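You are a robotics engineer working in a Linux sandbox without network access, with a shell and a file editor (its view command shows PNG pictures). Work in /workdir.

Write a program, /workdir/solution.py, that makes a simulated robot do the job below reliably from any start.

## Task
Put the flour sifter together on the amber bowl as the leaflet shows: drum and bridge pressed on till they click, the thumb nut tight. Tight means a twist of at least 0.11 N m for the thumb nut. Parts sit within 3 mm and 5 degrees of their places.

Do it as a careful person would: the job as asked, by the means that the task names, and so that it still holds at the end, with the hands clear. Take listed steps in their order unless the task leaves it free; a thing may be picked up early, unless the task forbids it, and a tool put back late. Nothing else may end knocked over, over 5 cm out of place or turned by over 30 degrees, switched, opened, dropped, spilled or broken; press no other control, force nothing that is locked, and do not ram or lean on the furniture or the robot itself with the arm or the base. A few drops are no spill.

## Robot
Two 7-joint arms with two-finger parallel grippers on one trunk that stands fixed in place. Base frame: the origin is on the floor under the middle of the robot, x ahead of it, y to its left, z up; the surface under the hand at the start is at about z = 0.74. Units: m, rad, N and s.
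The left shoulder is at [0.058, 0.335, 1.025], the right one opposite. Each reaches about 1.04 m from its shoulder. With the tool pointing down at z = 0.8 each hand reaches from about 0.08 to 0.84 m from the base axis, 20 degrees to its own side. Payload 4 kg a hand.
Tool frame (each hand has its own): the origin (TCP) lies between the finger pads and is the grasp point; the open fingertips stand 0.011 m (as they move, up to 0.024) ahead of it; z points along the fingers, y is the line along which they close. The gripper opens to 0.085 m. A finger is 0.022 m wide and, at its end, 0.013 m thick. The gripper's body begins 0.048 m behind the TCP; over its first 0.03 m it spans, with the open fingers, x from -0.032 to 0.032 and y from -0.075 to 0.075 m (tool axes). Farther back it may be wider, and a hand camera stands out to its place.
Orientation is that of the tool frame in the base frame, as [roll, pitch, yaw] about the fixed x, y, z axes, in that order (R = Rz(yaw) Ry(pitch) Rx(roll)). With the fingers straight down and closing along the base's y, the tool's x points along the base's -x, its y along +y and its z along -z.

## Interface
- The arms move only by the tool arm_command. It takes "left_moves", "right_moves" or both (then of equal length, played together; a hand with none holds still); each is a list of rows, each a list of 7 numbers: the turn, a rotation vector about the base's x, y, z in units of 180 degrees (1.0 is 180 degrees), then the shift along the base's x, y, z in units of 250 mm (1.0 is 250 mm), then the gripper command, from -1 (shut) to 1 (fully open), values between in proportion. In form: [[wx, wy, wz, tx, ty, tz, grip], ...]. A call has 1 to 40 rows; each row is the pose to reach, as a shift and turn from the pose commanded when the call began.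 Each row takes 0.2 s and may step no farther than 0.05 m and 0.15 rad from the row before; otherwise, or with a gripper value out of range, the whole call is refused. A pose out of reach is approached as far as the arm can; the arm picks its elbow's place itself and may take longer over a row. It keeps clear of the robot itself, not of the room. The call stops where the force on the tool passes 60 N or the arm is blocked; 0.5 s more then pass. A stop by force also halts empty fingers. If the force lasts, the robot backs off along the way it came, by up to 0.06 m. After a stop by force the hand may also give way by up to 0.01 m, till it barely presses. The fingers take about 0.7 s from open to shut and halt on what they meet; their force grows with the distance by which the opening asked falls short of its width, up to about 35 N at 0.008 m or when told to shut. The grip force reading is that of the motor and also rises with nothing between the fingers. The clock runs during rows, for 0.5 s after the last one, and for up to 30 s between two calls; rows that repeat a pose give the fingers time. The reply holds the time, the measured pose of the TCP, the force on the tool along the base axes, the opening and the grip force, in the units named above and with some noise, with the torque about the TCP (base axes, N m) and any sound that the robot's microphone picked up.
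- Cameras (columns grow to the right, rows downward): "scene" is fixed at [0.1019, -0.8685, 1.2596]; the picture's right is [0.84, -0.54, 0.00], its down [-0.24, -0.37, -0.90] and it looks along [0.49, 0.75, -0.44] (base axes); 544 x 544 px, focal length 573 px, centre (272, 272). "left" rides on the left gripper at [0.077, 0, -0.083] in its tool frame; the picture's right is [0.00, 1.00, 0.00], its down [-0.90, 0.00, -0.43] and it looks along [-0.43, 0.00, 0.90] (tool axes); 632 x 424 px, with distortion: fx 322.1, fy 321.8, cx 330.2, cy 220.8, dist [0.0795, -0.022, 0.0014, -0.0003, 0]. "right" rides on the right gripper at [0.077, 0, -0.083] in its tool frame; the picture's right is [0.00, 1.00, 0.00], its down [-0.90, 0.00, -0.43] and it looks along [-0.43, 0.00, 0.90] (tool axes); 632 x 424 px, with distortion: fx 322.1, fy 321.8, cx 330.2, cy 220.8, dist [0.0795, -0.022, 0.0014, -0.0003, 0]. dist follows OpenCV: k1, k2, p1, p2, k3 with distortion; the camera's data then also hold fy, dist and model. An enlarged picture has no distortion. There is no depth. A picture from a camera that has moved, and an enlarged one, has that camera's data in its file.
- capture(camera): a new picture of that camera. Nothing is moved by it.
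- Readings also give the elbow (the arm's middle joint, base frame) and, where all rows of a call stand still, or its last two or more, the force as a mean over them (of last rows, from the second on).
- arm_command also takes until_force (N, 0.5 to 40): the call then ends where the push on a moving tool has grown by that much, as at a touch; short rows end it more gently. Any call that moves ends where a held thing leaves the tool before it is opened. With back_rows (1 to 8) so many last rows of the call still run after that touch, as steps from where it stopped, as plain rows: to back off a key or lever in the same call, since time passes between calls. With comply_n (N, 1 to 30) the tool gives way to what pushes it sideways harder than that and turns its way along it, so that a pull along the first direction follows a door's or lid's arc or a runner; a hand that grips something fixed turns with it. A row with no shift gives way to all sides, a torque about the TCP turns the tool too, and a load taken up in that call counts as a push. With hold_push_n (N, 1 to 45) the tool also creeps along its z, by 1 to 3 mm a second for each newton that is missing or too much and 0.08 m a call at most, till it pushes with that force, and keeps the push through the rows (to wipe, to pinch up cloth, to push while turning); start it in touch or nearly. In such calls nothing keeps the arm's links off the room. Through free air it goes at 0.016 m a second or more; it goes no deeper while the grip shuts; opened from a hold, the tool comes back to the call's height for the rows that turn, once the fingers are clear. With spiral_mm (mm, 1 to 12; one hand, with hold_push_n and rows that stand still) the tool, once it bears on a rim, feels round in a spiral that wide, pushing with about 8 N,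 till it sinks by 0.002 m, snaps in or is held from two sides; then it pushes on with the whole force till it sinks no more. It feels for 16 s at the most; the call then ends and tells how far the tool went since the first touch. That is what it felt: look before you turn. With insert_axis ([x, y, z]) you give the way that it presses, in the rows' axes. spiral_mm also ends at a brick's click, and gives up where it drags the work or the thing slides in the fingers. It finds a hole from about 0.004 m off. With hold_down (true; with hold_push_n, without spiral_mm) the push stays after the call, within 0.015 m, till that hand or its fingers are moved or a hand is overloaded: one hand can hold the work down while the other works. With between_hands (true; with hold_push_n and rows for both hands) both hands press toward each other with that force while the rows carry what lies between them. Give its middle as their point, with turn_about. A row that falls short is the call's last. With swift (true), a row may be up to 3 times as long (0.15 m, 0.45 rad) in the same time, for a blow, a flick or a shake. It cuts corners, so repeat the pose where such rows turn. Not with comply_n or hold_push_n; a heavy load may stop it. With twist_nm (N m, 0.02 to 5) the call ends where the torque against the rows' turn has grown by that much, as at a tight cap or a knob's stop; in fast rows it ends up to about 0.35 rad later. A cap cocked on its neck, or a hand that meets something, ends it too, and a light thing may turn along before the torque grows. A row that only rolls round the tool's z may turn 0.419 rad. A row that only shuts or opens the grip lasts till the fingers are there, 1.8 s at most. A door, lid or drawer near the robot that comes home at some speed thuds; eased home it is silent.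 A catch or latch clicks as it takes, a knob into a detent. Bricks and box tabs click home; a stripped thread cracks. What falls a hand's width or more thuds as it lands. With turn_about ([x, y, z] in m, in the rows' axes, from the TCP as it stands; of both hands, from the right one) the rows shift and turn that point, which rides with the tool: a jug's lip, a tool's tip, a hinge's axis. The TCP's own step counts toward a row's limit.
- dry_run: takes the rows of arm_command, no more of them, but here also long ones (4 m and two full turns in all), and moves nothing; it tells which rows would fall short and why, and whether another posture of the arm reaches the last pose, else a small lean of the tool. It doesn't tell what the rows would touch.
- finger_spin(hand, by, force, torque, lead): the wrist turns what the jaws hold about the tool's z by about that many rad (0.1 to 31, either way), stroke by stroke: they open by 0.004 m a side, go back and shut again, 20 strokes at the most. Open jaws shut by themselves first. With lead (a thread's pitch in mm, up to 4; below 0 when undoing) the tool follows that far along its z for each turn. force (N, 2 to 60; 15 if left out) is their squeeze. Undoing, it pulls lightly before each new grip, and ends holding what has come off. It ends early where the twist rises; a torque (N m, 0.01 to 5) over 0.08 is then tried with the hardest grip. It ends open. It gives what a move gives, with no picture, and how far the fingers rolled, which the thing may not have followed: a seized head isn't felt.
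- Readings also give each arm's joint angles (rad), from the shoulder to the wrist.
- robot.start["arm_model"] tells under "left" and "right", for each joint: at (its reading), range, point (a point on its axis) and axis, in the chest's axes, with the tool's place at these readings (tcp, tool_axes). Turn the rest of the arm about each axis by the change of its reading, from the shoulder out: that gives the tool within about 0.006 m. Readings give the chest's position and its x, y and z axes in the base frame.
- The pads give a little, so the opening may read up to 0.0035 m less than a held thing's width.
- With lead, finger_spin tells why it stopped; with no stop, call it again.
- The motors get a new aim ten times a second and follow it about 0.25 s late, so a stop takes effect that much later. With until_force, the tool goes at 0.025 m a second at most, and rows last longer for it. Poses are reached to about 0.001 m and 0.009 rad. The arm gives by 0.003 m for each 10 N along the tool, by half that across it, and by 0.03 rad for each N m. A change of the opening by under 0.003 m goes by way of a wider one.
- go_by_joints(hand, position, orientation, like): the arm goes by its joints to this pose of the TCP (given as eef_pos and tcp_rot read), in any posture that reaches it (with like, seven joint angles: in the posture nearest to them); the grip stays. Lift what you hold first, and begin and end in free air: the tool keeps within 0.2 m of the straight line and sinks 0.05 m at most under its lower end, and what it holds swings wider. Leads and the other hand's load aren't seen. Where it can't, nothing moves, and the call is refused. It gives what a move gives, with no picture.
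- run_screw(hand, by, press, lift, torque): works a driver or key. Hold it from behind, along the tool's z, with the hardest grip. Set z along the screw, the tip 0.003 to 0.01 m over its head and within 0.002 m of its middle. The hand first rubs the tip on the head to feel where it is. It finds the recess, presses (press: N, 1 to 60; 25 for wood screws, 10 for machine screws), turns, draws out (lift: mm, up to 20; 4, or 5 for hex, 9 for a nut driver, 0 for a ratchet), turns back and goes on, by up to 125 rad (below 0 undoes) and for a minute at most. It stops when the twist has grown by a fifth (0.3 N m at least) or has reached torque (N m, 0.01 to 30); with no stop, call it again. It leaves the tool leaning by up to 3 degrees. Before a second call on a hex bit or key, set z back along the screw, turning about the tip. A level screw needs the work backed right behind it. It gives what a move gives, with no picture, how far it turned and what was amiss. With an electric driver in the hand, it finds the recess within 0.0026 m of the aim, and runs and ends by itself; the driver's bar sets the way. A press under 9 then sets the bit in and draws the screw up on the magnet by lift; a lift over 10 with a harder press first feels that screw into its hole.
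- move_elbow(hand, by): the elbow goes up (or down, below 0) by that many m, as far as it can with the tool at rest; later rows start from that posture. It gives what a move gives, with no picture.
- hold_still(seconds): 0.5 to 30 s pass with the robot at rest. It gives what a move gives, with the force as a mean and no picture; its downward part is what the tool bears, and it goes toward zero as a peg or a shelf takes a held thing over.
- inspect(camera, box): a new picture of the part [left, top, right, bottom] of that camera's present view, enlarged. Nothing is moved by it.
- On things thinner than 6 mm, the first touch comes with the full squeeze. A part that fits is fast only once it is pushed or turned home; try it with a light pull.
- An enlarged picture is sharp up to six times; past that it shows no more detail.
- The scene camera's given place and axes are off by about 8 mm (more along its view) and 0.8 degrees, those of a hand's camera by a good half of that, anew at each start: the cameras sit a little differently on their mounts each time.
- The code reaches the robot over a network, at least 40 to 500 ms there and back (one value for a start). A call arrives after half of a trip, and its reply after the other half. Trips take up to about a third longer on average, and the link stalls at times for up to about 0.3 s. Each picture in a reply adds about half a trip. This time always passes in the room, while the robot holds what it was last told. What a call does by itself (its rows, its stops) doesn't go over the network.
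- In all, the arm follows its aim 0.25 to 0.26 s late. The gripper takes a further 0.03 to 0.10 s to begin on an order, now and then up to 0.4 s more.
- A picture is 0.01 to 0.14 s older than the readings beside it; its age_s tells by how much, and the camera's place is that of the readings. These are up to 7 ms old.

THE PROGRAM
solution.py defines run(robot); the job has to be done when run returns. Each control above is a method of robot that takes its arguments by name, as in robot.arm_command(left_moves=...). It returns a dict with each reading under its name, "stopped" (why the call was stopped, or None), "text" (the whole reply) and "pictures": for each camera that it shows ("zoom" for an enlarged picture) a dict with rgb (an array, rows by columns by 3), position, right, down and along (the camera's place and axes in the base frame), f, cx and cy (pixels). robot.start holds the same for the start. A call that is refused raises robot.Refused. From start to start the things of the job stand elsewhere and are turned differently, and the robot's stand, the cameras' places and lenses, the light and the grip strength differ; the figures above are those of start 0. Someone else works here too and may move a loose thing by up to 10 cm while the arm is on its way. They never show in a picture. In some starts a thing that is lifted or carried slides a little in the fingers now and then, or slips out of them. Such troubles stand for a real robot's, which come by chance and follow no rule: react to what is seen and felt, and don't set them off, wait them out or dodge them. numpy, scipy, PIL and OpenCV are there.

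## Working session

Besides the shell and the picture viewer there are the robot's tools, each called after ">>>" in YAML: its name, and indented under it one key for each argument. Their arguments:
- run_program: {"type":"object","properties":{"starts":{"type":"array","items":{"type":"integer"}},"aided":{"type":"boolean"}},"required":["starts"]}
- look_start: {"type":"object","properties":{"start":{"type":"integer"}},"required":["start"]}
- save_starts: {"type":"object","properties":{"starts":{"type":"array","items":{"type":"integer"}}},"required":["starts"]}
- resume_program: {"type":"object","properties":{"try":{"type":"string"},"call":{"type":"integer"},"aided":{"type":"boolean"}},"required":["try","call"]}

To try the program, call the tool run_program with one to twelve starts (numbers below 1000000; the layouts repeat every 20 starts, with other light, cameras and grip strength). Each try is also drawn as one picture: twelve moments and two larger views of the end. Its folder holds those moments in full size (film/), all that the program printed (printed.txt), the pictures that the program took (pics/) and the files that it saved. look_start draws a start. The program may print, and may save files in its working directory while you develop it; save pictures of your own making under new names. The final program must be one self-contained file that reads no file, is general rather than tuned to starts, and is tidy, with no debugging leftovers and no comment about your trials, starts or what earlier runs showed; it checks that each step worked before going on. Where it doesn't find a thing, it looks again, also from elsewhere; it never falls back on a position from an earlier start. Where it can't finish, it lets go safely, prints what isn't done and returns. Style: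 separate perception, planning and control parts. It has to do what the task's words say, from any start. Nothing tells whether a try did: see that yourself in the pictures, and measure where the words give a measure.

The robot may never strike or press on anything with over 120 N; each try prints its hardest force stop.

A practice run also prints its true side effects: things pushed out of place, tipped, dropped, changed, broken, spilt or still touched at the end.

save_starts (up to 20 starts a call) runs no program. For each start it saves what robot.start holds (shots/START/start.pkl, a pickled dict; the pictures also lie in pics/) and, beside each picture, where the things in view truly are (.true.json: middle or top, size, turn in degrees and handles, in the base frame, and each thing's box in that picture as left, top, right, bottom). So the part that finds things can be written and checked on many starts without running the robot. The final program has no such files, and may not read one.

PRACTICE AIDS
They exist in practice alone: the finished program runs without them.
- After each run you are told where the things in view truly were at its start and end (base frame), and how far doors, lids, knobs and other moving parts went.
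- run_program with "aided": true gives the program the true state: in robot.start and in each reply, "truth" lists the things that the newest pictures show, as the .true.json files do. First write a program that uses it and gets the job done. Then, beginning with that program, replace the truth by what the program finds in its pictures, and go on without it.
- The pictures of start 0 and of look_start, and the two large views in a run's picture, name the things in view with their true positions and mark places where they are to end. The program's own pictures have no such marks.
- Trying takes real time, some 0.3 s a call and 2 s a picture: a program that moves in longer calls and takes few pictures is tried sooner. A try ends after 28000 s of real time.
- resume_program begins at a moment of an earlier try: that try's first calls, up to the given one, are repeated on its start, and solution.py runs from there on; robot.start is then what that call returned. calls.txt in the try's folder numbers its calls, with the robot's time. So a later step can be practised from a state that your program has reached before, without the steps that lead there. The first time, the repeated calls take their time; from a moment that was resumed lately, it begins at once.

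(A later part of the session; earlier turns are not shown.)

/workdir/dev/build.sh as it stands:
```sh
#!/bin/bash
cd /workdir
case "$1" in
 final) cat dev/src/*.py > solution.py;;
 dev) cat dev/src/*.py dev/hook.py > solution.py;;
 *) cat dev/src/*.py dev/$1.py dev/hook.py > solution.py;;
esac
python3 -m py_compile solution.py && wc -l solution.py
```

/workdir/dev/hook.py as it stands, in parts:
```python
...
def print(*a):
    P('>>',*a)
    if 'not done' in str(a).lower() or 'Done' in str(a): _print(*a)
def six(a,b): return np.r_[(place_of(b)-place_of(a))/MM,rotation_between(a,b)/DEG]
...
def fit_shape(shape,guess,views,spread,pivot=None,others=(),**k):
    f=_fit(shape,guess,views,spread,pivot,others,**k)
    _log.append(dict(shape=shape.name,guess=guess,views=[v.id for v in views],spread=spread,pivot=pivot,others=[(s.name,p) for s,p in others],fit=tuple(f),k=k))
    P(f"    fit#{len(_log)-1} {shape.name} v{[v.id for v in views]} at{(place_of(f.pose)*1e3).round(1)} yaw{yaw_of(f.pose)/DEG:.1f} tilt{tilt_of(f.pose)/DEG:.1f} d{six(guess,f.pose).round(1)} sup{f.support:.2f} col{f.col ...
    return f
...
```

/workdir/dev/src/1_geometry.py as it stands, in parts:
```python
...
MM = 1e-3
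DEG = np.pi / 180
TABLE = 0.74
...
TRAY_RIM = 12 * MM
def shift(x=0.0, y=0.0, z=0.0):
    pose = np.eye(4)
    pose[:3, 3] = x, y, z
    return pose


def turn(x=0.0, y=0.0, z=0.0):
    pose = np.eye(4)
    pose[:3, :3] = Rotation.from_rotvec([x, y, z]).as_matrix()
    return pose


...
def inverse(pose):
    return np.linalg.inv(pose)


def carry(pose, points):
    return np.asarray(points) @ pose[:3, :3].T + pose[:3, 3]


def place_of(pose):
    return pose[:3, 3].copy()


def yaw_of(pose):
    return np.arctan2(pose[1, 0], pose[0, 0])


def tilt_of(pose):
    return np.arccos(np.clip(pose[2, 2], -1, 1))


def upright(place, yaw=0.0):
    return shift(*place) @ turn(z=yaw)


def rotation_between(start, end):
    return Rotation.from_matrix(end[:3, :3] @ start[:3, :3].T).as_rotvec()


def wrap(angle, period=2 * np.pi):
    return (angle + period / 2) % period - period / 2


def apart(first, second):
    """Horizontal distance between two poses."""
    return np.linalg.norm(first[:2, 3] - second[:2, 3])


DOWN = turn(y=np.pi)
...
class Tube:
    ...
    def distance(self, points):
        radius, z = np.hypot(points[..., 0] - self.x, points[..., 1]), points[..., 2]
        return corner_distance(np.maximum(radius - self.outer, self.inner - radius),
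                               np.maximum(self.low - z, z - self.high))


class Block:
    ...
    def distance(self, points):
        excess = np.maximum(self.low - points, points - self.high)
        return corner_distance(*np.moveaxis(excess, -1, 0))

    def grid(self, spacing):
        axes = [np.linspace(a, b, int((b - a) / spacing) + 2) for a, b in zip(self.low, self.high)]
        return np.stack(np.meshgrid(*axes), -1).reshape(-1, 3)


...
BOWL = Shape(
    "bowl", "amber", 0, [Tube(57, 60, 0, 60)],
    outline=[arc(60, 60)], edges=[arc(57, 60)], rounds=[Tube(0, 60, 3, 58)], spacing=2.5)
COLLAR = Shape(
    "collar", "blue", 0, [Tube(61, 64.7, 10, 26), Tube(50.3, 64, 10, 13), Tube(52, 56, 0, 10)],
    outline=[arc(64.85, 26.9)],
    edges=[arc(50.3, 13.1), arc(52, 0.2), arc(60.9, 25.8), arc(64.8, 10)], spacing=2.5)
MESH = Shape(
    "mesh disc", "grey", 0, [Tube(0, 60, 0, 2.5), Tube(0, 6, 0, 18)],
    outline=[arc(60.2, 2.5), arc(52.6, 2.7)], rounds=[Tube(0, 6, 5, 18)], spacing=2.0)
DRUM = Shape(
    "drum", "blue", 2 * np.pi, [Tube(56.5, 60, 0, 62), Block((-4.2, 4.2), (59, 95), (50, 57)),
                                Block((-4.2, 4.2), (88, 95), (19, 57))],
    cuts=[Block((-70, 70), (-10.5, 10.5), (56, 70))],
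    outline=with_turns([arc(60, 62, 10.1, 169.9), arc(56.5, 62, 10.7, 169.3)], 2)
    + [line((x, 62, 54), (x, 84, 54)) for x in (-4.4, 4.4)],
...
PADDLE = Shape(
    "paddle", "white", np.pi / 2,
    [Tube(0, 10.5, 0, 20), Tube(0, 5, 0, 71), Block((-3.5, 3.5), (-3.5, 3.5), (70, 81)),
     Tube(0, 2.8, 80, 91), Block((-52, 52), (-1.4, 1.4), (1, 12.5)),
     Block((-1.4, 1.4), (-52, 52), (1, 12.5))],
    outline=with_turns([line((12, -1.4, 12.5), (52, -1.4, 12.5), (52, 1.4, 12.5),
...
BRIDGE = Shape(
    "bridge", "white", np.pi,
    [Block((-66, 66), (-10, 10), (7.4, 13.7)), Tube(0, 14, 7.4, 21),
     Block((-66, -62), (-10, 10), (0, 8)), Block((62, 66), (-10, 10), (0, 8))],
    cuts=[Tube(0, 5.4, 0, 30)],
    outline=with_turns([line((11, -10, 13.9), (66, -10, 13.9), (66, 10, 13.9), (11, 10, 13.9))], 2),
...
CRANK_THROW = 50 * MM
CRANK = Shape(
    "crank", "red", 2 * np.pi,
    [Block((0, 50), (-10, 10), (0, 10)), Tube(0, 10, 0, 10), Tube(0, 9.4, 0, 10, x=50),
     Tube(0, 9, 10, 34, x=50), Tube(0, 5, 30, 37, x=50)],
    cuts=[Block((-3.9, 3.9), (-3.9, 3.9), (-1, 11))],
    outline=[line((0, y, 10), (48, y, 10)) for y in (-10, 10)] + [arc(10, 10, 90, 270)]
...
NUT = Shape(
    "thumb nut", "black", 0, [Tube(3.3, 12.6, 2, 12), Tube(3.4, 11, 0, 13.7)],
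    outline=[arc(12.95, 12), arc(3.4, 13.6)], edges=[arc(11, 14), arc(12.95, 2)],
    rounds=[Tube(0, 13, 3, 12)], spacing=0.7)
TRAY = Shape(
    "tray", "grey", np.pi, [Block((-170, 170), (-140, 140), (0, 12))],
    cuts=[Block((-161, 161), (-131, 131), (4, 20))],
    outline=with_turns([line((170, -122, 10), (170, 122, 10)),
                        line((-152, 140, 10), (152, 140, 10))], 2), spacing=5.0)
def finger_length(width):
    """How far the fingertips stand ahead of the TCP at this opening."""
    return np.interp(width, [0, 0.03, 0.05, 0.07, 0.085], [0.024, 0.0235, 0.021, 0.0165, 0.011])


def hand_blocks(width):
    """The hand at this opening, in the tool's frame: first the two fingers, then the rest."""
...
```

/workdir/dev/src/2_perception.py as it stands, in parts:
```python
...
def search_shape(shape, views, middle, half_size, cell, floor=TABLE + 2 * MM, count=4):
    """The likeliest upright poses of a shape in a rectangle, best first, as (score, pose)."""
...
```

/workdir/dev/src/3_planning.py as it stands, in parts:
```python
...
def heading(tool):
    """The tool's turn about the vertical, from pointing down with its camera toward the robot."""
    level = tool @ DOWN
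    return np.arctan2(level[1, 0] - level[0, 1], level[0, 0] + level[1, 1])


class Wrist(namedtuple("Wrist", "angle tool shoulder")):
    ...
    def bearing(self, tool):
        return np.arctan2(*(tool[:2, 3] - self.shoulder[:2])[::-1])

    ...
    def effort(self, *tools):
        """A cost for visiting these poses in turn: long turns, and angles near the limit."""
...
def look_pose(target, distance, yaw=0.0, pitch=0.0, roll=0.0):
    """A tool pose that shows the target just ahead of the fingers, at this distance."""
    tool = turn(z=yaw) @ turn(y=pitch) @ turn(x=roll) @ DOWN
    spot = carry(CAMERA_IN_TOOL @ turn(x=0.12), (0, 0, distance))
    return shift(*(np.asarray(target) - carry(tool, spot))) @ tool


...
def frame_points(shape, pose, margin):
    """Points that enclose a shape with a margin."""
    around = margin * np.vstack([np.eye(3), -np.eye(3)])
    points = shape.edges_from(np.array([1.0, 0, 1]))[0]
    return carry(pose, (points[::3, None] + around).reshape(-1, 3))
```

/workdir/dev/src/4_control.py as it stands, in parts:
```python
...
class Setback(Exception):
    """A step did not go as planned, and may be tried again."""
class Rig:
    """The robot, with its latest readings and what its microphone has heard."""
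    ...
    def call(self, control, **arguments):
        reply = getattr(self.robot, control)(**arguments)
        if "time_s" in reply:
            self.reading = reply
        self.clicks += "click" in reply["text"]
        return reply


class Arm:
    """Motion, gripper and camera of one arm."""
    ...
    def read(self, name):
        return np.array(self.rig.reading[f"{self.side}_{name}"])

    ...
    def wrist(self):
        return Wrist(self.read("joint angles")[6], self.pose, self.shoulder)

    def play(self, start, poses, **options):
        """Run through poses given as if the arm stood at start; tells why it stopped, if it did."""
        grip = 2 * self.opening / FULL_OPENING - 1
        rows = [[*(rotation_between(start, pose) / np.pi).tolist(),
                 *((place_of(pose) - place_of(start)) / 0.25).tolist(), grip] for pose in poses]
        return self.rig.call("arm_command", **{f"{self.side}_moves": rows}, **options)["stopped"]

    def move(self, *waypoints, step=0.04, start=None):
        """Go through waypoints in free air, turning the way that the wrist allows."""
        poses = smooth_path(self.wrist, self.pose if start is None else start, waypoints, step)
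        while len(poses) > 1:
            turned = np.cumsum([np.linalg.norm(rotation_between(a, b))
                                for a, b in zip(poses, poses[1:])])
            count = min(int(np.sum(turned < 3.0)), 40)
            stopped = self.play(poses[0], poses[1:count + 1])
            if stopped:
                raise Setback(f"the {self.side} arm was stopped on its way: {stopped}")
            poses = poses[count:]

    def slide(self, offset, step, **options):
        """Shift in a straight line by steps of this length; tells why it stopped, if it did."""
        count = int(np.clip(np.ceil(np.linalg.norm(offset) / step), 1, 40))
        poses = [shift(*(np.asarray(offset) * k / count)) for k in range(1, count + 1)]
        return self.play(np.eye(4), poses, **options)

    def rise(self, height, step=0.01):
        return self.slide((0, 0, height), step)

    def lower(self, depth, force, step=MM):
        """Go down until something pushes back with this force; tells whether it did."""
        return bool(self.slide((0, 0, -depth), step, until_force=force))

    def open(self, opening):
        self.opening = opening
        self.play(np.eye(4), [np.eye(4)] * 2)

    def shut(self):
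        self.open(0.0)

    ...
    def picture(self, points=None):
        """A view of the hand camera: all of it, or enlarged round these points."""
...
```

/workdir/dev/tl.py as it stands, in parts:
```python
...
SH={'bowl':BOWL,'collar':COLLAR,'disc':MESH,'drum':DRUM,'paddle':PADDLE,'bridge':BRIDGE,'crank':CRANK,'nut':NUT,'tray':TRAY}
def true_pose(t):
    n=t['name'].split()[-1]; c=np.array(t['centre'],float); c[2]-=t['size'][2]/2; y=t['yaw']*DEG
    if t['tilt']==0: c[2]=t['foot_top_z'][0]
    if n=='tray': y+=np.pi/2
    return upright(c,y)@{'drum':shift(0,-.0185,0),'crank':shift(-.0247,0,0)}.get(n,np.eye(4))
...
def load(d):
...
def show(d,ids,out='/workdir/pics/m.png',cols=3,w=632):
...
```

>>> run_program:
  starts: [22]
  aided: true

```text
start 22: the program ran to its end; ended at 63 s after 44 calls; force stops 0; side effects: none; picture: runs/009_start22/film.png
truly, at the start (base frame, m): amber bowl middle [0.429, -0.078, 0.77], turned 112.0 degrees; sifter collar middle [0.376, 0.181, 0.757], turned -89.0 degrees; mesh disc middle [0.54, 0.2, 0.754], turned 17.0 degrees; sifter paddle middle [0.527, -0.312, 0.79], turned 57.0 degrees; sifter crank middle [0.4, -0.345, 0.762], turned 140.0 degrees; sifter drum middle [0.337, -0.459, 0.775], turned 87.0 degrees; sifter bridge middle [0.536, 0.306, 0.755], turned -176.0 degrees; thumb nut middle [0.602, -0.507, 0.751], turned -96.0 degrees; mesh tray middle [0.454, 0.222, 0.746], turned -89.0 degrees; drum tray middle [0.46, -0.395, 0.746], turned -90.0 degrees; sifter leaflet middle [0.747, -0.04, 0.873], turned -89.0 degrees
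truly, at the end (base frame, m): amber bowl middle [0.429, -0.078, 0.77], turned 112.0 degrees; sifter collar middle [0.376, 0.181, 0.757], turned -89.0 degrees; mesh disc middle [0.54, 0.2, 0.754], turned 17.0 degrees; sifter paddle middle [0.527, -0.312, 0.79], turned 57.0 degrees; sifter crank middle [0.4, -0.345, 0.762], turned 140.0 degrees; sifter drum middle [0.337, -0.459, 0.775], turned 87.0 degrees; sifter bridge middle [0.536, 0.306, 0.755], turned -176.0 degrees; thumb nut middle [0.602, -0.507, 0.751], turned -96.0 degrees; mesh tray middle [0.454, 0.222, 0.746], turned -89.0 degrees; drum tray middle [0.46, -0.395, 0.746], turned -90.0 degrees; sifter leaflet middle [0.747, -0.04, 0.873], turned -89.0 degrees
```

```bash
cd /workdir; cut -c1-230 runs/009_start22/out.txt | grep -v capture | head -70; ls runs/009_start22
```

```text
  c1 t3 arm_co r 10  p[ 328.9 -519.8 1039.9] f[0.3, 0.0, 0.3] w85.0 q7 2.97 
  c2 t6 arm_co l 10  p[ 330.   449.8 1050.6] f[0.6, 0.4, -0.5] w85.2 q7 3.03 
  c4 t9 arm_co l 8  p[ 580.3  449.9 1049. ] f[0.9, -0.6, -0.8] w85.2 q7 2.87 
  c6 t12 arm_co l 9  p[ 579.5  129.7 1050.1] f[-1.2, 0.0, -0.8] w85.2 q7 2.35 
  c8 t14 arm_co l 8  p[ 330.   130.7 1050. ] f[-0.3, 0.0, 1.2] w85.2 q7 2.03 
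  c10 t16 arm_co l 6  p[418.5 180.2 909.8] f[0.7, -0.7, -0.1] w85.2 q7 2.18 
    fit#0 collar v[5] at[376.4 185.8 743.4] yaw-89.0 tilt0.7 d[ 0.4  4.8 -0.6  0.4  0.6 -0. ] sup1.00 col0.93 err[0.  0.  0.1 0.2 0.2 0. ]
  c12 t19 arm_co l 7  p[373.6 127.3 887.4] f[0.4, -0.5, -0.5] w85.2 q7 1.95 
    fit#1 collar v[6] at[378.  184.9 744.8] yaw-89.0 tilt0.8 d[ 2.   3.9  0.8  0.7 -0.3 -0. ] sup0.99 col0.96 err[0.1 0.1 0.1 0.1 0.1 0. ]
  c14 t22 arm_co l 9  p[370.5 189.4 896.2] f[0.3, 0.2, 0.6] w85.2 q7 2.76 
    fit#2 collar v[7] at[380.4 183.  743.5] yaw-89.0 tilt0.7 d[ 4.4  2.  -0.5  0.5 -0.5 -0. ] sup0.95 col0.98 err[0.1 0.  0.1 0.1 0.1 0. ]
  c16 t24 arm_co l 11  p[400.4 155.  893.8] f[-0.3, -0.5, 0.6] w85.2 q7 3.06 | left hand out of reach, approached as far as the arm can: row 8 (row 8: joint 6, 7 at its end (1 is at the shoulder); short by 0.009 m and 0.105 rad)
    fit#3 collar v[8] at[380.3 180.9 742.4] yaw-89.0 tilt0.8 d[ 4.3 -0.1 -1.6  0.3 -0.8  0. ] sup0.98 col0.93 err[0.  0.1 0.1 0.2 0.2 0. ]
  c18 t26 arm_co l 13  p[396.6 154.7 893.8] f[-1.0, 0.2, -0.4] w85.2 q7 3.06 | left hand out of reach, approached as far as the arm can: row 2 (row 2: joint 6, 7 at its end (1 is at the shoulder); short by 0.005 m and 0.157 rad)
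    fit#4 collar v[9] at[380.6 180.8 742.2] yaw-89.0 tilt0.7 d[ 4.6 -0.2 -1.8  0.2 -0.7 -0. ] sup0.98 col0.94 err[0.  0.1 0.1 0.2 0.2 0. ]
  c20 t28 arm_co l 11  p[393.3 156.6 893.9] f[0.0, 0.1, 0.4] w85.2 q7 3.07 | left hand out of reach, approached as far as the arm can: row 2 (row 2: joint 6, 7 at its end (1 is at the shoulder); short by 0.008 m and 0.105 rad)
    fit#5 collar v[10] at[380.5 180.5 742.6] yaw-89.0 tilt0.8 d[ 4.5 -0.5 -1.4  0.2 -0.7  0. ] sup0.98 col0.92 err[0.1 0.  0.1 0.2 0.2 0. ]
CAL left [-0.63 -0.7  -0.52 -0.13 -0.89 -0.08] [ 0.23  0.02 -0.4   0.    0.   -0.  ] 0.4370292016690483
  c22 t30 arm_co l 22  p[392.5 157.4 894.6] f[0.1, -0.3, -0.8] w85.2 q7 3.06 | left hand out of reach, approached as far as the arm can: row 1 (row 1: joint 6, 7 at its end (1 is at the shoulder); short by 0.005 m and 0.07 rad)
  c23 t30 arm_co l 13  p[391.6 157.9 894.3] f[0.1, 0.3, -1.0] w85.2 q7 3.06 | left hand out of reach, approached as far as the arm can: row 1 (row 1: joint 6, 7 at its end (1 is at the shoulder); short by 0.011 m and 0.14 rad)
  c24 t32 arm_co r 3  p[ 330.8 -450.4 1049.8] f[-0.4, 0.2, -0.1] w85.0 q7 2.73 
  c26 t34 arm_co r 8  p[ 579.1 -449.3 1049.1] f[1.3, 0.7, -0.1] w85.0 q7 2.83 
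  c28 t37 arm_co r 9  p[ 580.8 -130.8 1050.1] f[-0.5, 0.7, 0.3] w85.0 q7 2.32 
  c30 t39 arm_co r 8  p[ 329.6 -130.3 1050.1] f[0.4, -0.9, 0.0] w85.0 q7 1.93 
  c32 t42 arm_co r 10  p[ 397.9 -459.7  935.2] f[0.0, -1.6, 0.4] w85.0 q7 2.58 
    fit#6 drum v[15] at[ 361.3 -463.   740.7] yaw87.5 tilt0.5 d[ 5.8 -3.1 -3.3 -0.1 -0.5  0.5] sup0.95 col0.78 err[0.1 0.1 0.1 0.1 0.1 0.1]
  c34 t45 arm_co r 7  p[ 353.  -515.2  911.4] f[-0.2, -0.4, -0.4] w85.0 q7 2.60 
    fit#7 drum v[16] at[ 360.6 -463.7  740.4] yaw87.2 tilt0.7 d[ 5.2 -3.7 -3.6 -0.2 -0.7  0.2] sup0.90 col0.85 err[0.1 0.1 0.1 0.1 0.1 0.1]
  c36 t48 arm_co r 9  p[ 350.3 -451.   922. ] f[-0.6, -0.1, -0.6] w85.0 q7 1.60 
    fit#8 drum v[17] at[ 356.  -466.6  742.5] yaw87.4 tilt0.7 d[ 0.5 -6.6 -1.5 -0.7 -0.1  0.4] sup0.91 col0.93 err[0.1 0.1 0.1 0.1 0.1 0.1]
  c38 t51 arm_co r 11  p[ 399.3 -504.1  917. ] f[0.6, 0.3, 0.3] w85.0 q7 1.29 
    fit#9 drum v[18] at[ 350.3 -463.3  742.4] yaw87.6 tilt0.3 d[-5.2 -3.3 -1.6 -0.1  0.3  0.6] sup0.90 col0.80 err[0.1 0.1 0.1 0.1 0.1 0.1]
  c40 t55 arm_co r 12  p[ 312.8 -467.4  915.3] f[-0.3, 0.0, -0.3] w85.0 q7 0.90 
    fit#10 drum v[19] at[ 351.2 -456.8  740.9] yaw87.5 tilt0.3 d[-4.3  3.1 -3.1  0.1  0.3  0.5] sup0.91 col0.78 err[0.1 0.1 0.1 0.1 0.1 0.1]
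  c42 t58 arm_co r 8  p[ 350.8 -425.2  937.2] f[0.0, 0.5, 0.1] w85.0 q7 0.36 
    fit#11 drum v[20] at[ 349.3 -461.2  742. ] yaw87.3 tilt0.6 d[-6.2 -1.2 -2.  -0.3  0.5  0.3] sup0.90 col0.86 err[0.1 0.1 0.1 0.1 0.1 0.1]
CAL right [ 3.11 -1.32 -3.98  0.63  0.09  0.08] [0.73 0.44 0.24 0.   0.   0.48] 0.49189248346176956
  c44 t63 arm_co r 20  p[ 329.2 -520.2 1039.8] f[0.7, 0.0, 1.2] w85.0 q7 2.69 
calls.txt
film
film.png
log.pkl
out.txt
pics
printed.txt
solution.py
```

```bash
cd /workdir; head -c 1500 runs/009_start22/calls.txt; python3 - <<'E'
import pickle,numpy as np
np.set_printoptions(precision=3,suppress=True,linewidth=200)
for s in (0,2):
    st=pickle.load(open(f'shots/{s}/start.pkl','rb'))
    for side in('left','right'):
        m=st['arm_model'][side]
        if s==0:
            for k,v in m.items(): print(side,k,np.array(v).round(3).tolist())
for s in range(20):
    st=pickle.load(open(f'shots/{s}/start.pkl','rb'))
    print(s,np.array(st['left_joint angles']),np.array(st['right_joint angles']),st['chest position'])
print(st['text'])
E
```

```text
1 2.8 s arm_command
2 6.1 s arm_command
3 6.2 s capture
4 8.8 s arm_command
5 8.9 s capture
6 11.5 s arm_command
7 11.6 s capture
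8 13.9 s arm_command
9 14.0 s capture
10 16.0 s arm_command
11 16.1 s inspect
12 18.6 s arm_command
13 18.7 s inspect
14 21.6 s arm_command
15 21.7 s inspect
16 24.4 s arm_command
17 24.5 s inspect
18 26.0 s arm_command
19 26.1 s inspect
20 27.5 s arm_command
21 27.7 s inspect
22 29.6 s arm_command
23 30.4 s arm_command
24 31.6 s arm_command
25 31.7 s capture
26 34.1 s arm_command
27 34.2 s capture
28 36.8 s arm_command
29 36.9 s capture
30 39.2 s arm_command
31 39.3 s capture
32 42.1 s arm_command
33 42.2 s inspect
34 44.6 s arm_command
35 44.8 s inspect
36 47.6 s arm_command
37 47.7 s inspect
38 51.0 s arm_command
39 51.2 s inspect
40 54.7 s arm_command
41 54.8 s inspect
42 57.5 s arm_command
43 57.6 s inspect
44 63.3 s arm_command
left at [-0.458, 0.623, -1.227, 1.446, 0.585, 1.476, 2.381]
left range [[-3.054, 3.054], [-2.199, 2.199], [-3.054, 3.054], [0.035, 2.531], [-3.054, 3.054], [-2.042, 2.042], [-3.054, 3.054]]
left point [[0.06, 0.33, -0.128], [0.058, 0.335, 0.0], [0.165, 0.395, 0.171], [0.272, 0.445, 0.345], [0.418, 0.298, 0.329], [0.495, 0.225, 0.319], [0.495, 0.225, 0.152]]
left axis [[0.0, 0.0, -1.0], [-0.442, 0.897, 0.0], [0.523, 0.258, 0.812], [0.537, 0.64, -0.549], [0.722, -0.686, -0.094], [0.689, 0.725, 0.0], [0.001, -0.0, -1.0]]Traceback (most recent call last):
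  File "<stdin>", line 8, in <module>
numpy._core._exceptions._UFuncOutputCastingError: Cannot cast ufunc 'multiply' output from dtype('float64') to dtype('bool') with casting rule 'same_kind'
```

```bash
cd /workdir; python3 - <<'E'
import pickle,numpy as np
np.set_printoptions(precision=3,suppress=True,linewidth=200)
st=pickle.load(open(f'shots/0/start.pkl','rb'))
for side in('left','right'):
    m=st['arm_model'][side]
    for k,v in m.items(): print(side,k,v)
for s in range(20):
    st=pickle.load(open(f'shots/{s}/start.pkl','rb'))
    print(s,np.array(st['left_joint angles']),np.array(st['right_joint angles']),st['chest position'],st['left_eef_pos'])
print(st['text'][:1500])
E
```

```text
left at [-0.45815, 0.62256, -1.22749, 1.44618, 0.58451, 1.47637, 2.38115]
left range [[-3.05433, 3.05433], [-2.19911, 2.19911], [-3.05433, 3.05433], [0.03491, 2.53073], [-3.05433, 3.05433], [-2.04204, 2.04204], [-3.05433, 3.05433]]
left point [[0.06, 0.33, -0.1284], [0.0576, 0.3348, 0.0], [0.1648, 0.3948, 0.1709], [0.2715, 0.445, 0.3453], [0.4184, 0.2979, 0.3292], [0.4948, 0.2252, 0.3193], [0.4947, 0.225, 0.1518]]
left axis [[0.0, 0.0, -1.0], [-0.4423, 0.8969, 0.0], [0.523, 0.2579, 0.8123], [0.5371, 0.6403, -0.5491], [0.7216, -0.6859, -0.0939], [0.689, 0.7248, 0.0003], [0.0006, -0.0001, -1.0]]
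left slides [False, False, False, False, False, False, False]
left tcp [0.4948, 0.225, 0.0098]
left tool_axes [[-1.0, -0.0004, -0.0006], [-0.0004, 1.0, -0.0001], [0.0006, -0.0001, -1.0]]
right at [-0.42813, 0.54838, -1.05872, 1.5036, 0.48258, 1.37078, 2.47784]
right range [[-3.05433, 3.05433], [-2.19911, 2.19911], [-3.05433, 3.05433], [0.03491, 2.53073], [-3.05433, 3.05433], [-2.04204, 2.04204], [-3.05433, 3.05433]]
right point [[0.06, -0.33, -0.1284], [0.0578, -0.3349, 0.0], [0.1549, -0.3862, 0.1795], [0.2517, -0.427, 0.3619], [0.4097, -0.2964, 0.3236], [0.4914, -0.2323, 0.3027], [0.4915, -0.2321, 0.1353]]
right axis [[0.0, 0.0, 1.0], [0.4152, 0.9097, 0.0], [-0.4743, 0.2165, -0.8533], [-0.4733, 0.7546, 0.4545], [-0.7725, -0.6035, 0.1976], [-0.6157, 0.788, -0.0004], [-0.0011, -0.0004, 1.0]]
right slides [False, False, False, False, False, False, False]
right tcp [0.4916, -0.232, -0.0068]
right tool_axes [[-1.0, 0.0005, -0.0011], [0.0005, 1.0, 0.0004], [0.0011, 0.0004, -1.0]]
0 [-0.457  0.623 -1.227  1.447  0.585  1.477  2.381] [-0.428  0.548 -1.059  1.504  0.482  1.37   2.478] [-0.0, -0.0001, 1.0249] [0.4947, 0.225, 1.0347]
1 [-0.939  0.602 -1.602  1.573  0.602  1.585  2.484] [ 0.611  0.293 -0.171  1.524  0.054  1.328  2.353] [-0.0, 0.0002, 1.0245] [0.4334, 0.3284, 1.0744]
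2 [-0.281  0.55  -0.892  1.497  0.436  1.302  2.487] [-0.175  0.565 -0.836  1.41   0.421  1.349  2.468] [0.0001, -0.0, 1.0245] [0.5023, 0.2072, 0.9957]
3 [-0.079  0.546 -0.705  1.382  0.353  1.339  2.506] [-0.236  0.281 -0.834  1.468  0.208  1.484  2.543] [-0.0001, 0.0001, 1.0247] [0.5169, 0.167, 1.007]
4 [-0.243  0.3   -0.536  1.447  0.152  1.436  2.847] [ 0.066  0.593 -0.602  1.319  0.332  1.328  2.475] [0.0001, 0.0001, 1.0249] [0.4723, 0.2687, 1.0771]
5 [-0.087  0.459 -0.543  1.504  0.244  1.246  2.653] [ 0.271  0.367 -0.393  1.346  0.138  1.456  2.487] [-0.0001, -0.0, 1.0249] [0.5027, 0.2062, 0.9952]
6 [ 2.337 -0.777  1.377  1.546  0.77   1.723  2.253] [-0.063  0.525 -0.686  1.328  0.328  1.4    2.531] [-0.0, -0.0001, 1.0248] [0.4605, 0.2881, 1.072]
7 [-0.005  0.565  0.735  1.311 -0.374  1.401 -2.419] [ 0.731  0.325 -0.056  1.459  0.019  1.358  2.354] [-0.0001, -0.0002, 1.0249] [0.5252, 0.5385, 1.0129]
8 [ 0.471  0.4    1.11   1.569 -0.361  1.398 -2.471] [ 0.908  0.412  0.08   1.164 -0.031  1.567  2.307] [-0.0002, 0.0001, 1.0248] [0.4612, 0.4489, 1.045]
9 [ 0.093  0.592  0.845  1.333 -0.438  1.403 -2.405] [ 0.688  0.335 -0.098  1.56   0.033  1.248  2.351] [-0.0001, 0.0001, 1.0247] [0.5321, 0.5186, 1.007]
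10 [-0.656  0.51  -1.222  1.553  0.482  1.417  2.543] [ 0.613  0.267 -0.154  1.447  0.04   1.429  2.375] [0.0001, 0.0001, 1.0247] [0.4666, 0.2789, 1.0411]
11 [-0.033  0.213 -0.508  1.517  0.103  1.438  2.662] [-0.649  0.572 -1.323  1.511  0.555  1.487  2.461] [0.0001, -0.0, 1.0248] [0.4191, 0.1895, 1.0865]
12 [-0.311  0.389 -0.712  1.522  0.258  1.326  2.716] [ 0.389  0.421 -0.297  1.36   0.12   1.379  2.457] [0.0001, -0.0, 1.0249] [0.4815, 0.252, 1.0317]
13 [ 0.188  0.333  0.609  1.522 -0.194  1.347 -2.704] [ 0.346  0.469 -0.386  1.435  0.18   1.272  2.396] [-0.0, 0.0001, 1.0247] [0.48, 0.4337, 1.0409]
14 [-0.119  0.328 -0.422  1.484  0.136  1.358  2.829] [ 0.211  0.393 -0.489  1.391  0.183  1.403  2.442] [-0.0001, 0.0, 1.0247] [0.4823, 0.2506, 1.0489]
15 [ 0.23   0.276  0.62   1.562 -0.162  1.356 -2.737] [ 0.283  0.394 -0.419  1.316  0.157  1.463  2.452] [-0.0, -0.0, 1.0248] [0.4615, 0.4245, 1.0511]
16 [ 0.188  0.494  0.578  1.354 -0.267  1.37  -2.756] [ 0.112  0.349 -0.56   1.381  0.185  1.463  2.478] [0.0002, -0.0001, 1.0248] [0.5478, 0.4082, 1.02]
17 [-0.082  0.346 -0.735  1.527  0.234  1.36   2.468] [-0.45   0.565 -1.127  1.47   0.513  1.426  2.452] [0.0, 0.0001, 1.0249] [0.4341, 0.1515, 1.0479]
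18 [ 0.862  0.26   1.066  1.616 -0.23   1.401 -2.913] [ 0.016  0.581 -0.689  1.264  0.36   1.417  2.468] [-0.0001, 0.0001, 1.0247] [0.444, 0.3132, 1.0663]
19 [-0.007  0.29  -0.6    1.443  0.162  1.459  2.55 ] [-0.007  0.332 -0.656  1.449  0.202  1.429  2.491] [-0.0002, 0.0001, 1.0246] [0.4319, 0.1576, 1.0858]
time_s: 0.0
left_eef_pos: [0.4319, 0.1576, 1.0858]
left_tcp_rot: [-3.141, 0.0, -3.141]
left_ft_force: [0.1, -0.4, 0.5]
left_torque: [0.0, 0.01, 0.02]
left_gripper_width: 0.0851
left_grip_force: 0.1
left_joint angles: [-0.007, 0.29, -0.6, 1.443, 0.162, 1.459, 2.55]
left_elbow: [0.1757, 0.3374, 1.4291]
right_eef_pos: [0.4369, -0.1434, 1.0716]
right_tcp_rot: [3.142, 0.0, 3.141]
right_ft_force: [0.3, 1.0, 0.5]
right_torque: [0.02, 0.0, 0.0]
right_gripper_width: 0.0851
right_grip_force: 0.0
right_joint angles: [-0.007, 0.332, -0.656, 1.449, 0.202, 1.429, 2.491]
right_elbow: [0.1935, -0.3385, 1.4222]
chest position: [-0.0002, 0.0001, 1.0246]
chest axes: [[1.0, 0.0004, 0.0], [-0.0004, 1.0, 0.0], [0.0, 0.0, 1.0]]
```

```bash
cd /workdir/dev; sed -i 's/return Wrist(self.read("joint angles")\[6\], self.pose, self.shoulder)/return Wrist(-self.sign * self.read("joint angles")[6], self.pose, self.shoulder)/' src/4_control.py
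cat > t_search.py <<'E'
exec(open('/workdir/dev/tl.py').read())
for d in sys.argv[1:]:
    V,L=load(d)
    sv=[V[i] for i in V.raw if V.raw[i]['lens'] is not None]
    truth={}
    for i in V.raw: truth.update(V.raw[i]['truth'])
    print(d,len(sv))
    for n,t in truth.items():
        if n=='leaflet': continue
        S=SH[n.split()[-1]]; T=true_pose(t); t0=time.time()
        f=search_shape(S,sv,(0.5,0),np.array([0.32,0.72]),2*MM if S is not TRAY else 3*MM)
        print(f'  {n:10s} {time.time()-t0:.1f}s',' | '.join(f'{s:.2f} d{apart(p,T)/MM:.0f} y{wrap(yaw_of(p)-yaw_of(T),S.period or 1e-9)/DEG:.0f}' for s,p in f))
E
OMP_NUM_THREADS=1 python3 t_search.py ../runs/009_start22; python3 - <<'E'
exec(open('/workdir/dev/tl.py').read())
show('/workdir/runs/009_start22',['v1','v2','v3','v4','v11','v12','v13','v14'],cols=4,w=480)
E
```

```text
../runs/009_start22 8
  bowl       1.3s 0.70 d1 y-0 | 0.17 d36 y-0 | 0.15 d35 y-0 | 0.15 d514 y-0
  collar     1.3s 0.85 d1 y0 | 0.66 d643 y0 | 0.14 d647 y0 | 0.11 d39 y0
  mesh disc  1.2s 0.48 d0 y0 | 0.39 d173 y0 | 0.37 d682 y0 | 0.30 d150 y0
  paddle     3.8s 0.58 d1 y-1 | 0.41 d691 y32 | 0.40 d382 y40 | 0.40 d923 y33
  crank      13.4s 0.64 d3 y4 | 0.58 d50 y-175 | 0.10 d418 y122 | 0.09 d193 y-144
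  drum       12.8s 0.77 d3 y0 | 0.25 d666 y150 | 0.19 d618 y46 | 0.12 d47 y33
  bridge     8.5s 0.51 d0 y-1 | 0.45 d281 y86 | 0.44 d251 y86 | 0.41 d491 y86
  thumb nut  1.3s 0.48 d2 y-0 | 0.34 d7 y-0 | 0.26 d139 y-0 | 0.24 d8 y-0
  mesh tray  8.2s 0.73 d1 y-1 | 0.67 d615 y-1 | 0.53 d314 y-90 | 0.35 d378 y-2
  drum tray  7.6s 0.73 d617 y0 | 0.67 d3 y0 | 0.53 d312 y-89 | 0.35 d995 y-1
```

View /workdir/pics/m.png

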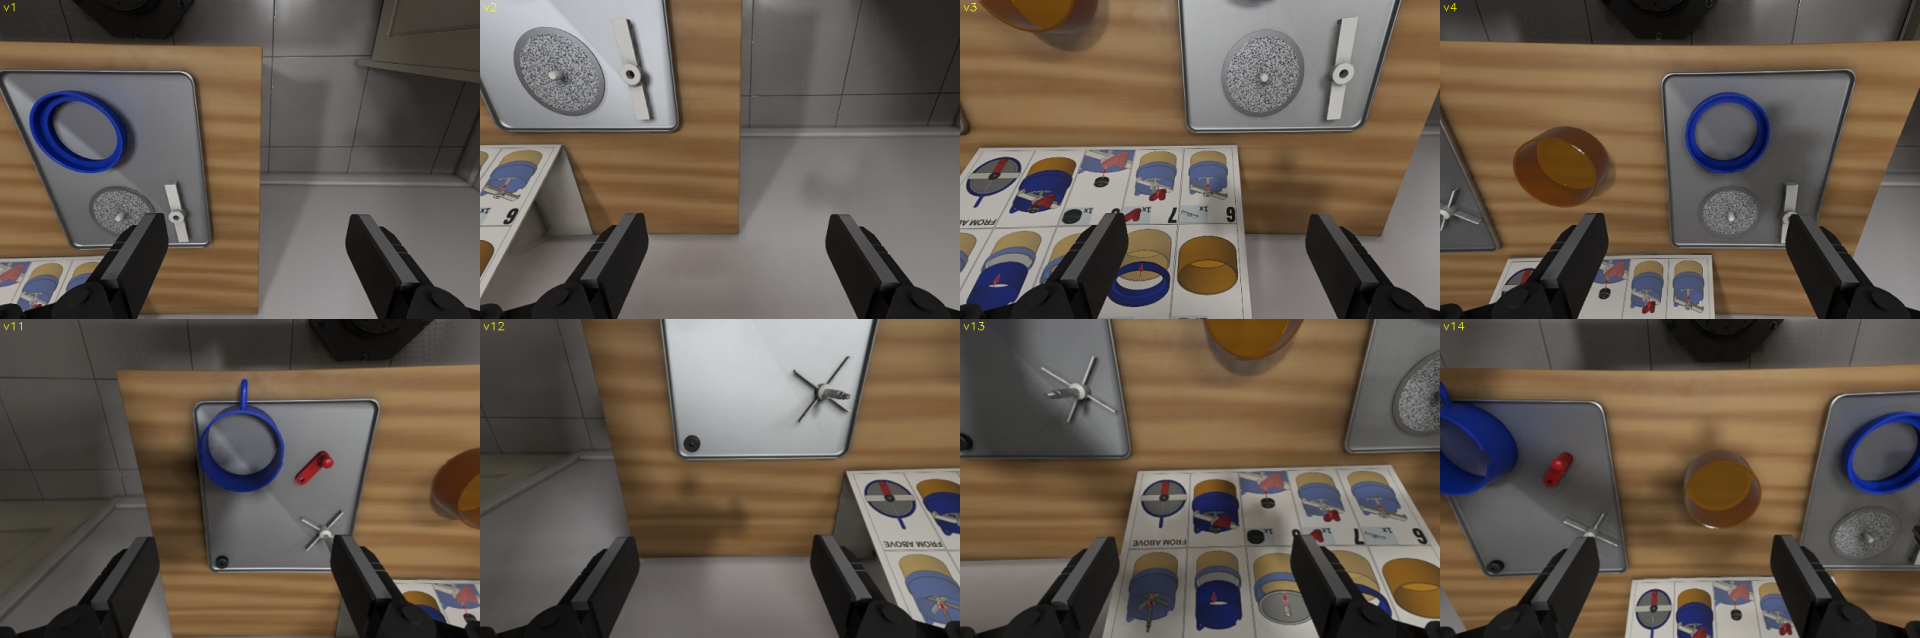

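```bash
cd /workdir/dev; python3 - <<'E'
s=open('src/3_planning.py').read()
s=s.rstrip('\n')+'''


def hand_points(opening):
    blocks = hand_blocks(opening)
    return np.vstack([block.grid((4 if k < 2 else 9) * MM) for k, block in enumerate(blocks)])


def crowding(points, things):
    """A cost for these points being near, or inside, any of the (shape, pose)s."""
    cost = 0.0
    for shape, pose in things:
        local = carry(inverse(pose), points)
        local = local[local[:, 2] < shape.height + 10 * MM]
        if len(local):
            gap = shape.distance(local).min() / MM
            cost += 0.25 * max(8 - gap, 0) + 6 * np.clip(2.5 - gap, 0, 3)
    return cost


def overreach(points, back):
    """A cost for reaching behind the trays, whose far edge is at back: the leaflet leans there."""
    beyond = points[:, 0] - back - np.tan(30 * DEG) * (points[:, 2] - TABLE)
    return 0.1 * max(beyond.max() / MM + 5, 0)


def route(start, end, things, hang, girth):
    """Waypoints over the things, for a hand and load this wide that hang this far below the TCP."""
    line_of_flight = np.linspace(start[:2, 3], end[:2, 3], 30)
    tops = [pose[2, 3] + shape.height for shape, pose in things
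            if np.linalg.norm(line_of_flight - pose[:2, 3], axis=1).min() < shape.radius + girth]
    level = max([TABLE + TRAY_RIM, *tops]) + hang + 20 * MM
    up, over = (shift(z=max(level - pose[2, 3], 0)) @ pose for pose in (start, end))
    return [up] * int(level > start[2, 3]) + [over] + [end] * int(level > end[2, 3])


Grasp = namedtuple("Grasp", "tool opening width penalty")


def pinch(x, tip, yaw, width, gap=9, penalty=0.0):
    """Fingers straight down on a part, a gap off a thickness at x, their tips this high (mm)."""
    place = shift(x * MM, 0, tip * MM + finger_length(width * MM))
    return Grasp(place @ turn(z=yaw * DEG) @ DOWN, (width + 2 * gap) * MM, width * MM, penalty)


def turned(grasps, angles):
    return [grasp._replace(tool=turn(z=angle * DEG) @ grasp.tool)
            for grasp in grasps for angle in angles]


ALL_ROUND = range(0, 360, 15)
GRASPS = {
    COLLAR: turned([pinch(62.8, 15.5, yaw, 4.5) for yaw in (-90, 90)], ALL_ROUND),
    MESH: turned([pinch(0, 5, 0, 12)], ALL_ROUND),
    DRUM: turned([pinch(58.2, 40, yaw, 4.5) for yaw in (-90, 90)],
                 [35, 50, 130, 145, *range(210, 331, 15)]),
    PADDLE: turned([pinch(0, 48, 0, 10)], range(45, 360, 90))
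    + turned([pinch(0, 48, 0, 10, penalty=0.6)], range(0, 360, 90)),
    BRIDGE: turned([pinch(0, 8, 0, 28), pinch(0, 14, 0, 28, penalty=2)], (0, 180)),
    CRANK: [pinch(22, 2, 0, 20, gap=7), pinch(22, 2, 180, 20, gap=7, penalty=0.7)]
    + [pinch(50, 14, yaw, 18, penalty=3 - np.cos(yaw * DEG)) for yaw in ALL_ROUND],
    NUT: turned([pinch(0, 2.5, 0, 26, gap=6), pinch(0, 9, 0, 26, gap=6, penalty=6)], ALL_ROUND),
}


def choose_grasp(part, pose, goals, wrist, things, back):
    """The grasp of a part, and the goal, that leave the most room and suit the wrist best."""
    options = []
    for grasp in GRASPS[part]:
        hand = np.vstack([hand_points(grasp.opening), hand_points(grasp.width)[:600]])
        tool = pose @ grasp.tool
        goal = min(goals, key=lambda goal: wrist.effort(tool, goal @ grasp.tool))
        there = [carry(at @ grasp.tool, hand) for at in (pose, goal)]
        cost = (grasp.penalty + wrist.effort(tool, goal @ grasp.tool)
                + sum(crowding(points, things) + overreach(points, back) for points in there))
        options.append((cost, grasp, goal))
    return min(options, key=lambda option: option[0])[1:]


def holding_pose(crank):
    """The hand nearly level and in line with the crank, its fingers on either side of the knob."""
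    level = upright(place_of(crank), yaw_of(crank))
    return level @ shift(CRANK_THROW - 8 * MM, 0, 23 * MM) @ turn(y=82 * DEG) @ turn(
        z=np.pi) @ DOWN @ shift(z=-finger_length(0.03))


'''
open('src/3_planning.py','w').write(s)

s=open('src/4_control.py').read()
s=s.replace('''            poses = poses[count:]

''','''            poses = poses[count:]
        if not self.is_at(waypoints[-1], 8 * MM):
            raise Setback(f"the {self.side} arm fell short of its aim")

    def is_at(self, pose, tolerance):
        return (np.linalg.norm(place_of(pose) - place_of(self.pose)) < tolerance
                and np.linalg.norm(rotation_between(self.pose, pose)) * 0.08 < tolerance)

    def settle(self, pose):
        """Go to a pose nearby, as exactly as the arm can."""
        for _ in range(3):
            if not self.is_at(pose, 0.3 * MM):
                self.move(pose, step=0.01)

''')
s=s.replace('''    def open(self, opening):''','''    def push(self, force, rows=10, **options):
        return self.play(np.eye(4), [np.eye(4)] * rows, hold_push_n=force, **options)

    def open(self, opening):''')
open('src/4_control.py','w').write(s)
E
cat > src/5_job.py <<'E'
# ======================================================================================
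# The job
# ======================================================================================

Step = namedtuple("Step", "part base height clicks")
STEPS = [Step(COLLAR, BOWL, 50 * MM, False), Step(MESH, COLLAR, 63 * MM, False),
         Step(DRUM, COLLAR, 66 * MM, True), Step(PADDLE, MESH, 66 * MM, False),
         Step(BRIDGE, DRUM, 114.6 * MM, True), Step(CRANK, PADDLE, 137 * MM, False),
         Step(NUT, CRANK, 157 * MM, False)]
BENCH_MIDDLE, BENCH_HALF_SIZE = (0.52, 0.0), np.array([0.3, 0.72])


def trusted(fit):
    return fit.support > 0.5 and fit.colour > 0.3


class Job:
    def __init__(self, robot):
        self.rig = Rig(robot)
        self.arms = {side: Arm(self.rig, side) for side in ("left", "right")}
        self.loose, self.stack, self.trays = {}, {}, []
        self.parked = set()
        self.load = {}

    def things(self, without=None):
        known = [*self.loose.items(), *self.stack.items(), *((TRAY, pose) for pose in self.trays)]
        return [(shape, pose) for shape, pose in known if shape is not without]

    def other(self, arm):
        return next(each for each in self.arms.values() if each is not arm)

    def arm_for(self, pose):
        return self.arms["left" if pose[1, 3] > 0 else "right"]

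    def travel(self, arm, end):
        other = self.other(arm)
        if other not in self.parked:
            self.park(other)
        self.parked.discard(arm)
        self.fly(arm, end)

    def fly(self, arm, end):
        if arm in self.load:
            part, held = self.load[arm]
            girth = np.linalg.norm(held[:2, 3]) + part.radius + 0.03
            arm.move(*route(arm.pose, end, self.things(part), held[2, 3], max(girth, 0.09)), step=0.025)
        else:
            arm.move(*route(arm.pose, end, self.things(), 0.04, 0.11))

    def park(self, arm):
        self.fly(arm, upright((0.34, 0.5 * arm.sign, 1.04), np.pi) @ DOWN)
        self.parked.add(arm)

    def sweep(self, arm):
        views = []
        for x, y in ((0.46, 0.42), (0.58, 0.26), (0.46, 0.08)):
            self.travel(arm, look_pose((x, y * arm.sign, TABLE), 0.43, np.pi, 0.25))
            views.append(arm.picture())
        return views

    def best_of(self, shape, views, middle, half_size, floor=TABLE + 2 * MM):
        cell = (3 if shape.radius > 0.055 else 2) * MM
        fits = [fit_shape(shape, pose, views, (2.5, 2.5, 2, 1, 1, 4))
                for _, pose in search_shape(shape, views, middle, half_size, cell, floor, 3)]
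        return max(fits, key=lambda fit: fit.support * fit.colour)

    def calibrate(self, arm, views):
        half = BENCH_HALF_SIZE * (1, 0.5)
        middle = np.add(BENCH_MIDDLE, (0, arm.sign * 0.3))
        found = [(*search_shape(shape, views, middle, half, 3 * MM, count=1)[0], shape)
                 for shape in (DRUM, COLLAR)]
        _, pose, shape = max(found, key=lambda entry: entry[0])
        target, mid = carry(pose, (0, 0, 0.7 * shape.level)), arm.wrist.bearing(pose) + np.pi
        close, poses = [], []
        for yaw, pitch, roll in ((0, 0.3, 0), (45, 0.1, 0.4), (90, -0.1, 0), (20, 0.2, -0.4),
                                 (-45, -0.1, 0.2), (-90, 0.3, 0)):
            self.travel(arm, look_pose(target, 0.25, mid + yaw * DEG, pitch, roll))
            close.append(arm.picture(frame_points(shape, pose, 0.02)))
            fit = fit_shape(shape, pose, close[-1:], (7, 7, 5, 0.5, 0.5, 4))
            poses.append(fit.pose)
        arm.mount, pose, worst = calibrate(shape, poses, close)
        print("calibrated", arm.side, worst)
        for view in views:
            view.mount = arm.mount

    def survey(self):
        views = []
        for arm in self.arms.values():
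            own = self.sweep(arm)
            self.calibrate(arm, own)
            views += own
        self.trays = [search_shape(TRAY, views, (BENCH_MIDDLE[0], y), (0.2, 0.2), 4 * MM, TABLE, 1)[0][1]
                      for y in (-0.33, 0.33)]
        self.stack[BOWL] = self.best_of(BOWL, views, BENCH_MIDDLE, BENCH_HALF_SIZE, TABLE).pose
        for step in STEPS:
            self.loose[step.part] = self.best_of(step.part, views, BENCH_MIDDLE, BENCH_HALF_SIZE).pose

    def glance(self, arm, shape, guess, spread):
        view = arm.picture(frame_points(shape, guess, 0.012))
        fit = fit_shape(shape, guess, [view], spread, others=self.near(shape, guess))
        if not trusted(fit):
            raise Setback(f"the {shape.name} is not where it was")
        return view, fit.pose

    def near(self, shape, pose):
        return [(other, at) for other, at in self.things(shape)
                if other is not TRAY and apart(at, pose) < 0.15]

    def goals(self, step):
        base = self.stack[step.base]
        place = (*base[:2, 3], self.stack[BOWL][2, 3] + step.height)
        if step.part is DRUM:
            yaws = [0 if self.arm_for(self.loose[NUT]).sign > 0 else np.pi]
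        elif step.part is CRANK:
            away = yaw_of(self.stack[DRUM]) - np.pi / 2
            yaws = [away + wrap(yaw_of(base) - away, np.pi / 2)]
        elif step.part.period:
            yaws = yaw_of(self.stack[DRUM]) + np.arange(0, 6.2, step.part.period)
        else:
            yaws = np.array(ALL_ROUND) * DEG
        return [upright(place, yaw) for yaw in yaws]

    def pick(self, step):
        part, pose = step.part, self.loose[step.part]
        arm = self.arm_for(pose)
        back = max(tray[0, 3] for tray in self.trays) + 0.17
        things = [(shape, at) for shape, at in self.things(part)]
        grasp, goal = choose_grasp(part, pose, self.goals(step), arm.wrist, things, back)
        middle = carry(pose, shape_middle(part))
        self.travel(arm, look_pose(middle, 0.23, heading(pose @ grasp.tool), 0.2, 0.45))
        arm.open(grasp.opening)
        first, pose = self.glance(arm, part, pose, (4, 4, 1.5, 2, 2, 4))
        above = shift(z=part.height - grasp.tool[2, 3] + 0.055)
        self.travel(arm, above @ pose @ grasp.tool)
        second, pose = self.glance(arm, part, pose, (2.5, 2.5, 0.5, 1, 1, 2))
        pose = fit_shape(part, pose, [first, second], (1.5, 1.5, 2, 2, 2, 1), others=self.near(part, pose)).pose
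        if tilt_of(pose) < 1.5 * DEG:
            pose = upright(place_of(pose), yaw_of(pose))
        self.loose[part] = pose
        tool = pose @ grasp.tool
        arm.settle(shift(z=arm.pose[2, 3] - tool[2, 3]) @ tool)
        if arm.lower(arm.pose[2, 3] - tool[2, 3], 4, 3 * MM):
            raise Setback(f"the hand met something above the {part.name}")
        arm.settle(tool)
        arm.shut()
        if abs(arm.width - grasp.width) > 2.5 * MM:
            raise Setback(f"the grip on the {part.name} failed")
        held = inverse(arm.pose) @ pose
        self.load[arm] = part, held
        self.in_hand(arm)
        arm.rise(0.02, 5 * MM)
        return arm, grasp, goal

    def in_hand(self, arm, view=None):
        part, held = self.load[arm]
        view = view or arm.picture(frame_points(part, arm.pose @ held, 0.01))
        fit = fit_shape(part, view.tool @ held, [view], (2, 1, 2, 1.5, 4, 2), pivot=view.tool)
        print("in hand", six(held, inverse(view.tool) @ fit.pose))
        return fit

    def insert(self, arm, step, goal):
        part, held = self.load[arm]
        top = max(pose[2, 3] + shape.height for shape, pose in self.stack.items())
        hover = shift(z=top + 0.018 - goal[2, 3])
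        self.travel(arm, hover @ goal @ inverse(held))
        base = self.stack[step.base]
        points = np.vstack([frame_points(part, arm.pose @ held, 0.008), frame_points(step.base, base, 0.005)])
        view = arm.picture(points)
        fit = self.in_hand(arm, view)
        others = [*((s, p) for s, p in self.stack.items() if s is not step.base), (part, fit.pose)]
        seen = fit_shape(step.base, base, [view], (2.5, 2.5, 0, 0, 0, 2), others=others)
        self.stack[step.base] = seen.pose
        goal = min(self.goals(step), key=lambda g: abs(wrap(yaw_of(g) - yaw_of(goal))))
        tool = goal @ inverse(held)
        arm.settle(shift(z=top + 0.004 - goal[2, 3]) @ tool)
        arm.lower(arm.pose[2, 3] - tool[2, 3] + 0.004, 3, 1.2 * MM)
        print("seated", part.name, six(goal, arm.pose @ held))
        return goal

    def press(self, arm):
        clicks = self.rig.clicks
        for force in (10, 16, 22, 28, 35):
            if self.rig.clicks == clicks:
                arm.push(force)
        arm.push(2, 5)

    def check(self, arm, step, goal):
        middle = carry(goal, shape_middle(step.part))
        views = []
        self.stack[step.part] = goal
        for roll in (0.4, -0.4):
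            self.travel(arm, look_pose(middle, 0.24 + step.part.height / 2, heading(arm.pose), 0.2, roll))
            views.append(arm.picture(frame_points(step.part, goal, 0.008)))
        fit = fit_shape(step.part, goal, views, (2, 2, 2, 2, 2, 3), others=self.near(step.part, goal))
        print("checked", step.part.name, six(goal, fit.pose))
        self.stack[step.part] = upright((*fit.pose[:2, 3], goal[2, 3]), yaw_of(fit.pose))

    def tighten(self, arm):
        helper = self.other(arm)
        hold = holding_pose(self.stack[CRANK])
        helper.open(0.036)
        self.parked.discard(helper)
        helper.move(shift(z=0.08) @ hold @ shift(z=-0.1), hold @ shift(z=-0.04))
        helper.slide(place_of(hold) - place_of(helper.pose), 3 * MM, until_force=4)
        helper.open(0.023)
        for _ in range(4):
            reply = self.rig.call("finger_spin", hand=arm.side, by=25, force=15, torque=0.16, lead=1.0)
        helper.open(0.036)
        helper.move(hold @ shift(z=-0.08))

    def assemble(self, step):
        arm, grasp, goal = self.pick(step)
        goal = self.insert(arm, step, goal)
        if step.clicks:
            self.press(arm)
        if step.part is NUT:
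            self.tighten(arm)
            goal = shift(z=-0.01) @ goal
        arm.open(grasp.opening)
        del self.load[arm], self.loose[step.part]
        arm.rise(0.05)
        self.check(arm, step, goal)


def shape_middle(shape):
    return (shape.points.min(0) + shape.points.max(0)) / 2


def run(robot):
    job = Job(robot)
    job.survey()
    for step in STEPS:
        job.assemble(step)
    for arm in job.arms.values():
        job.park(arm)
E
./build.sh dev
```

```text
1146 solution.py
```

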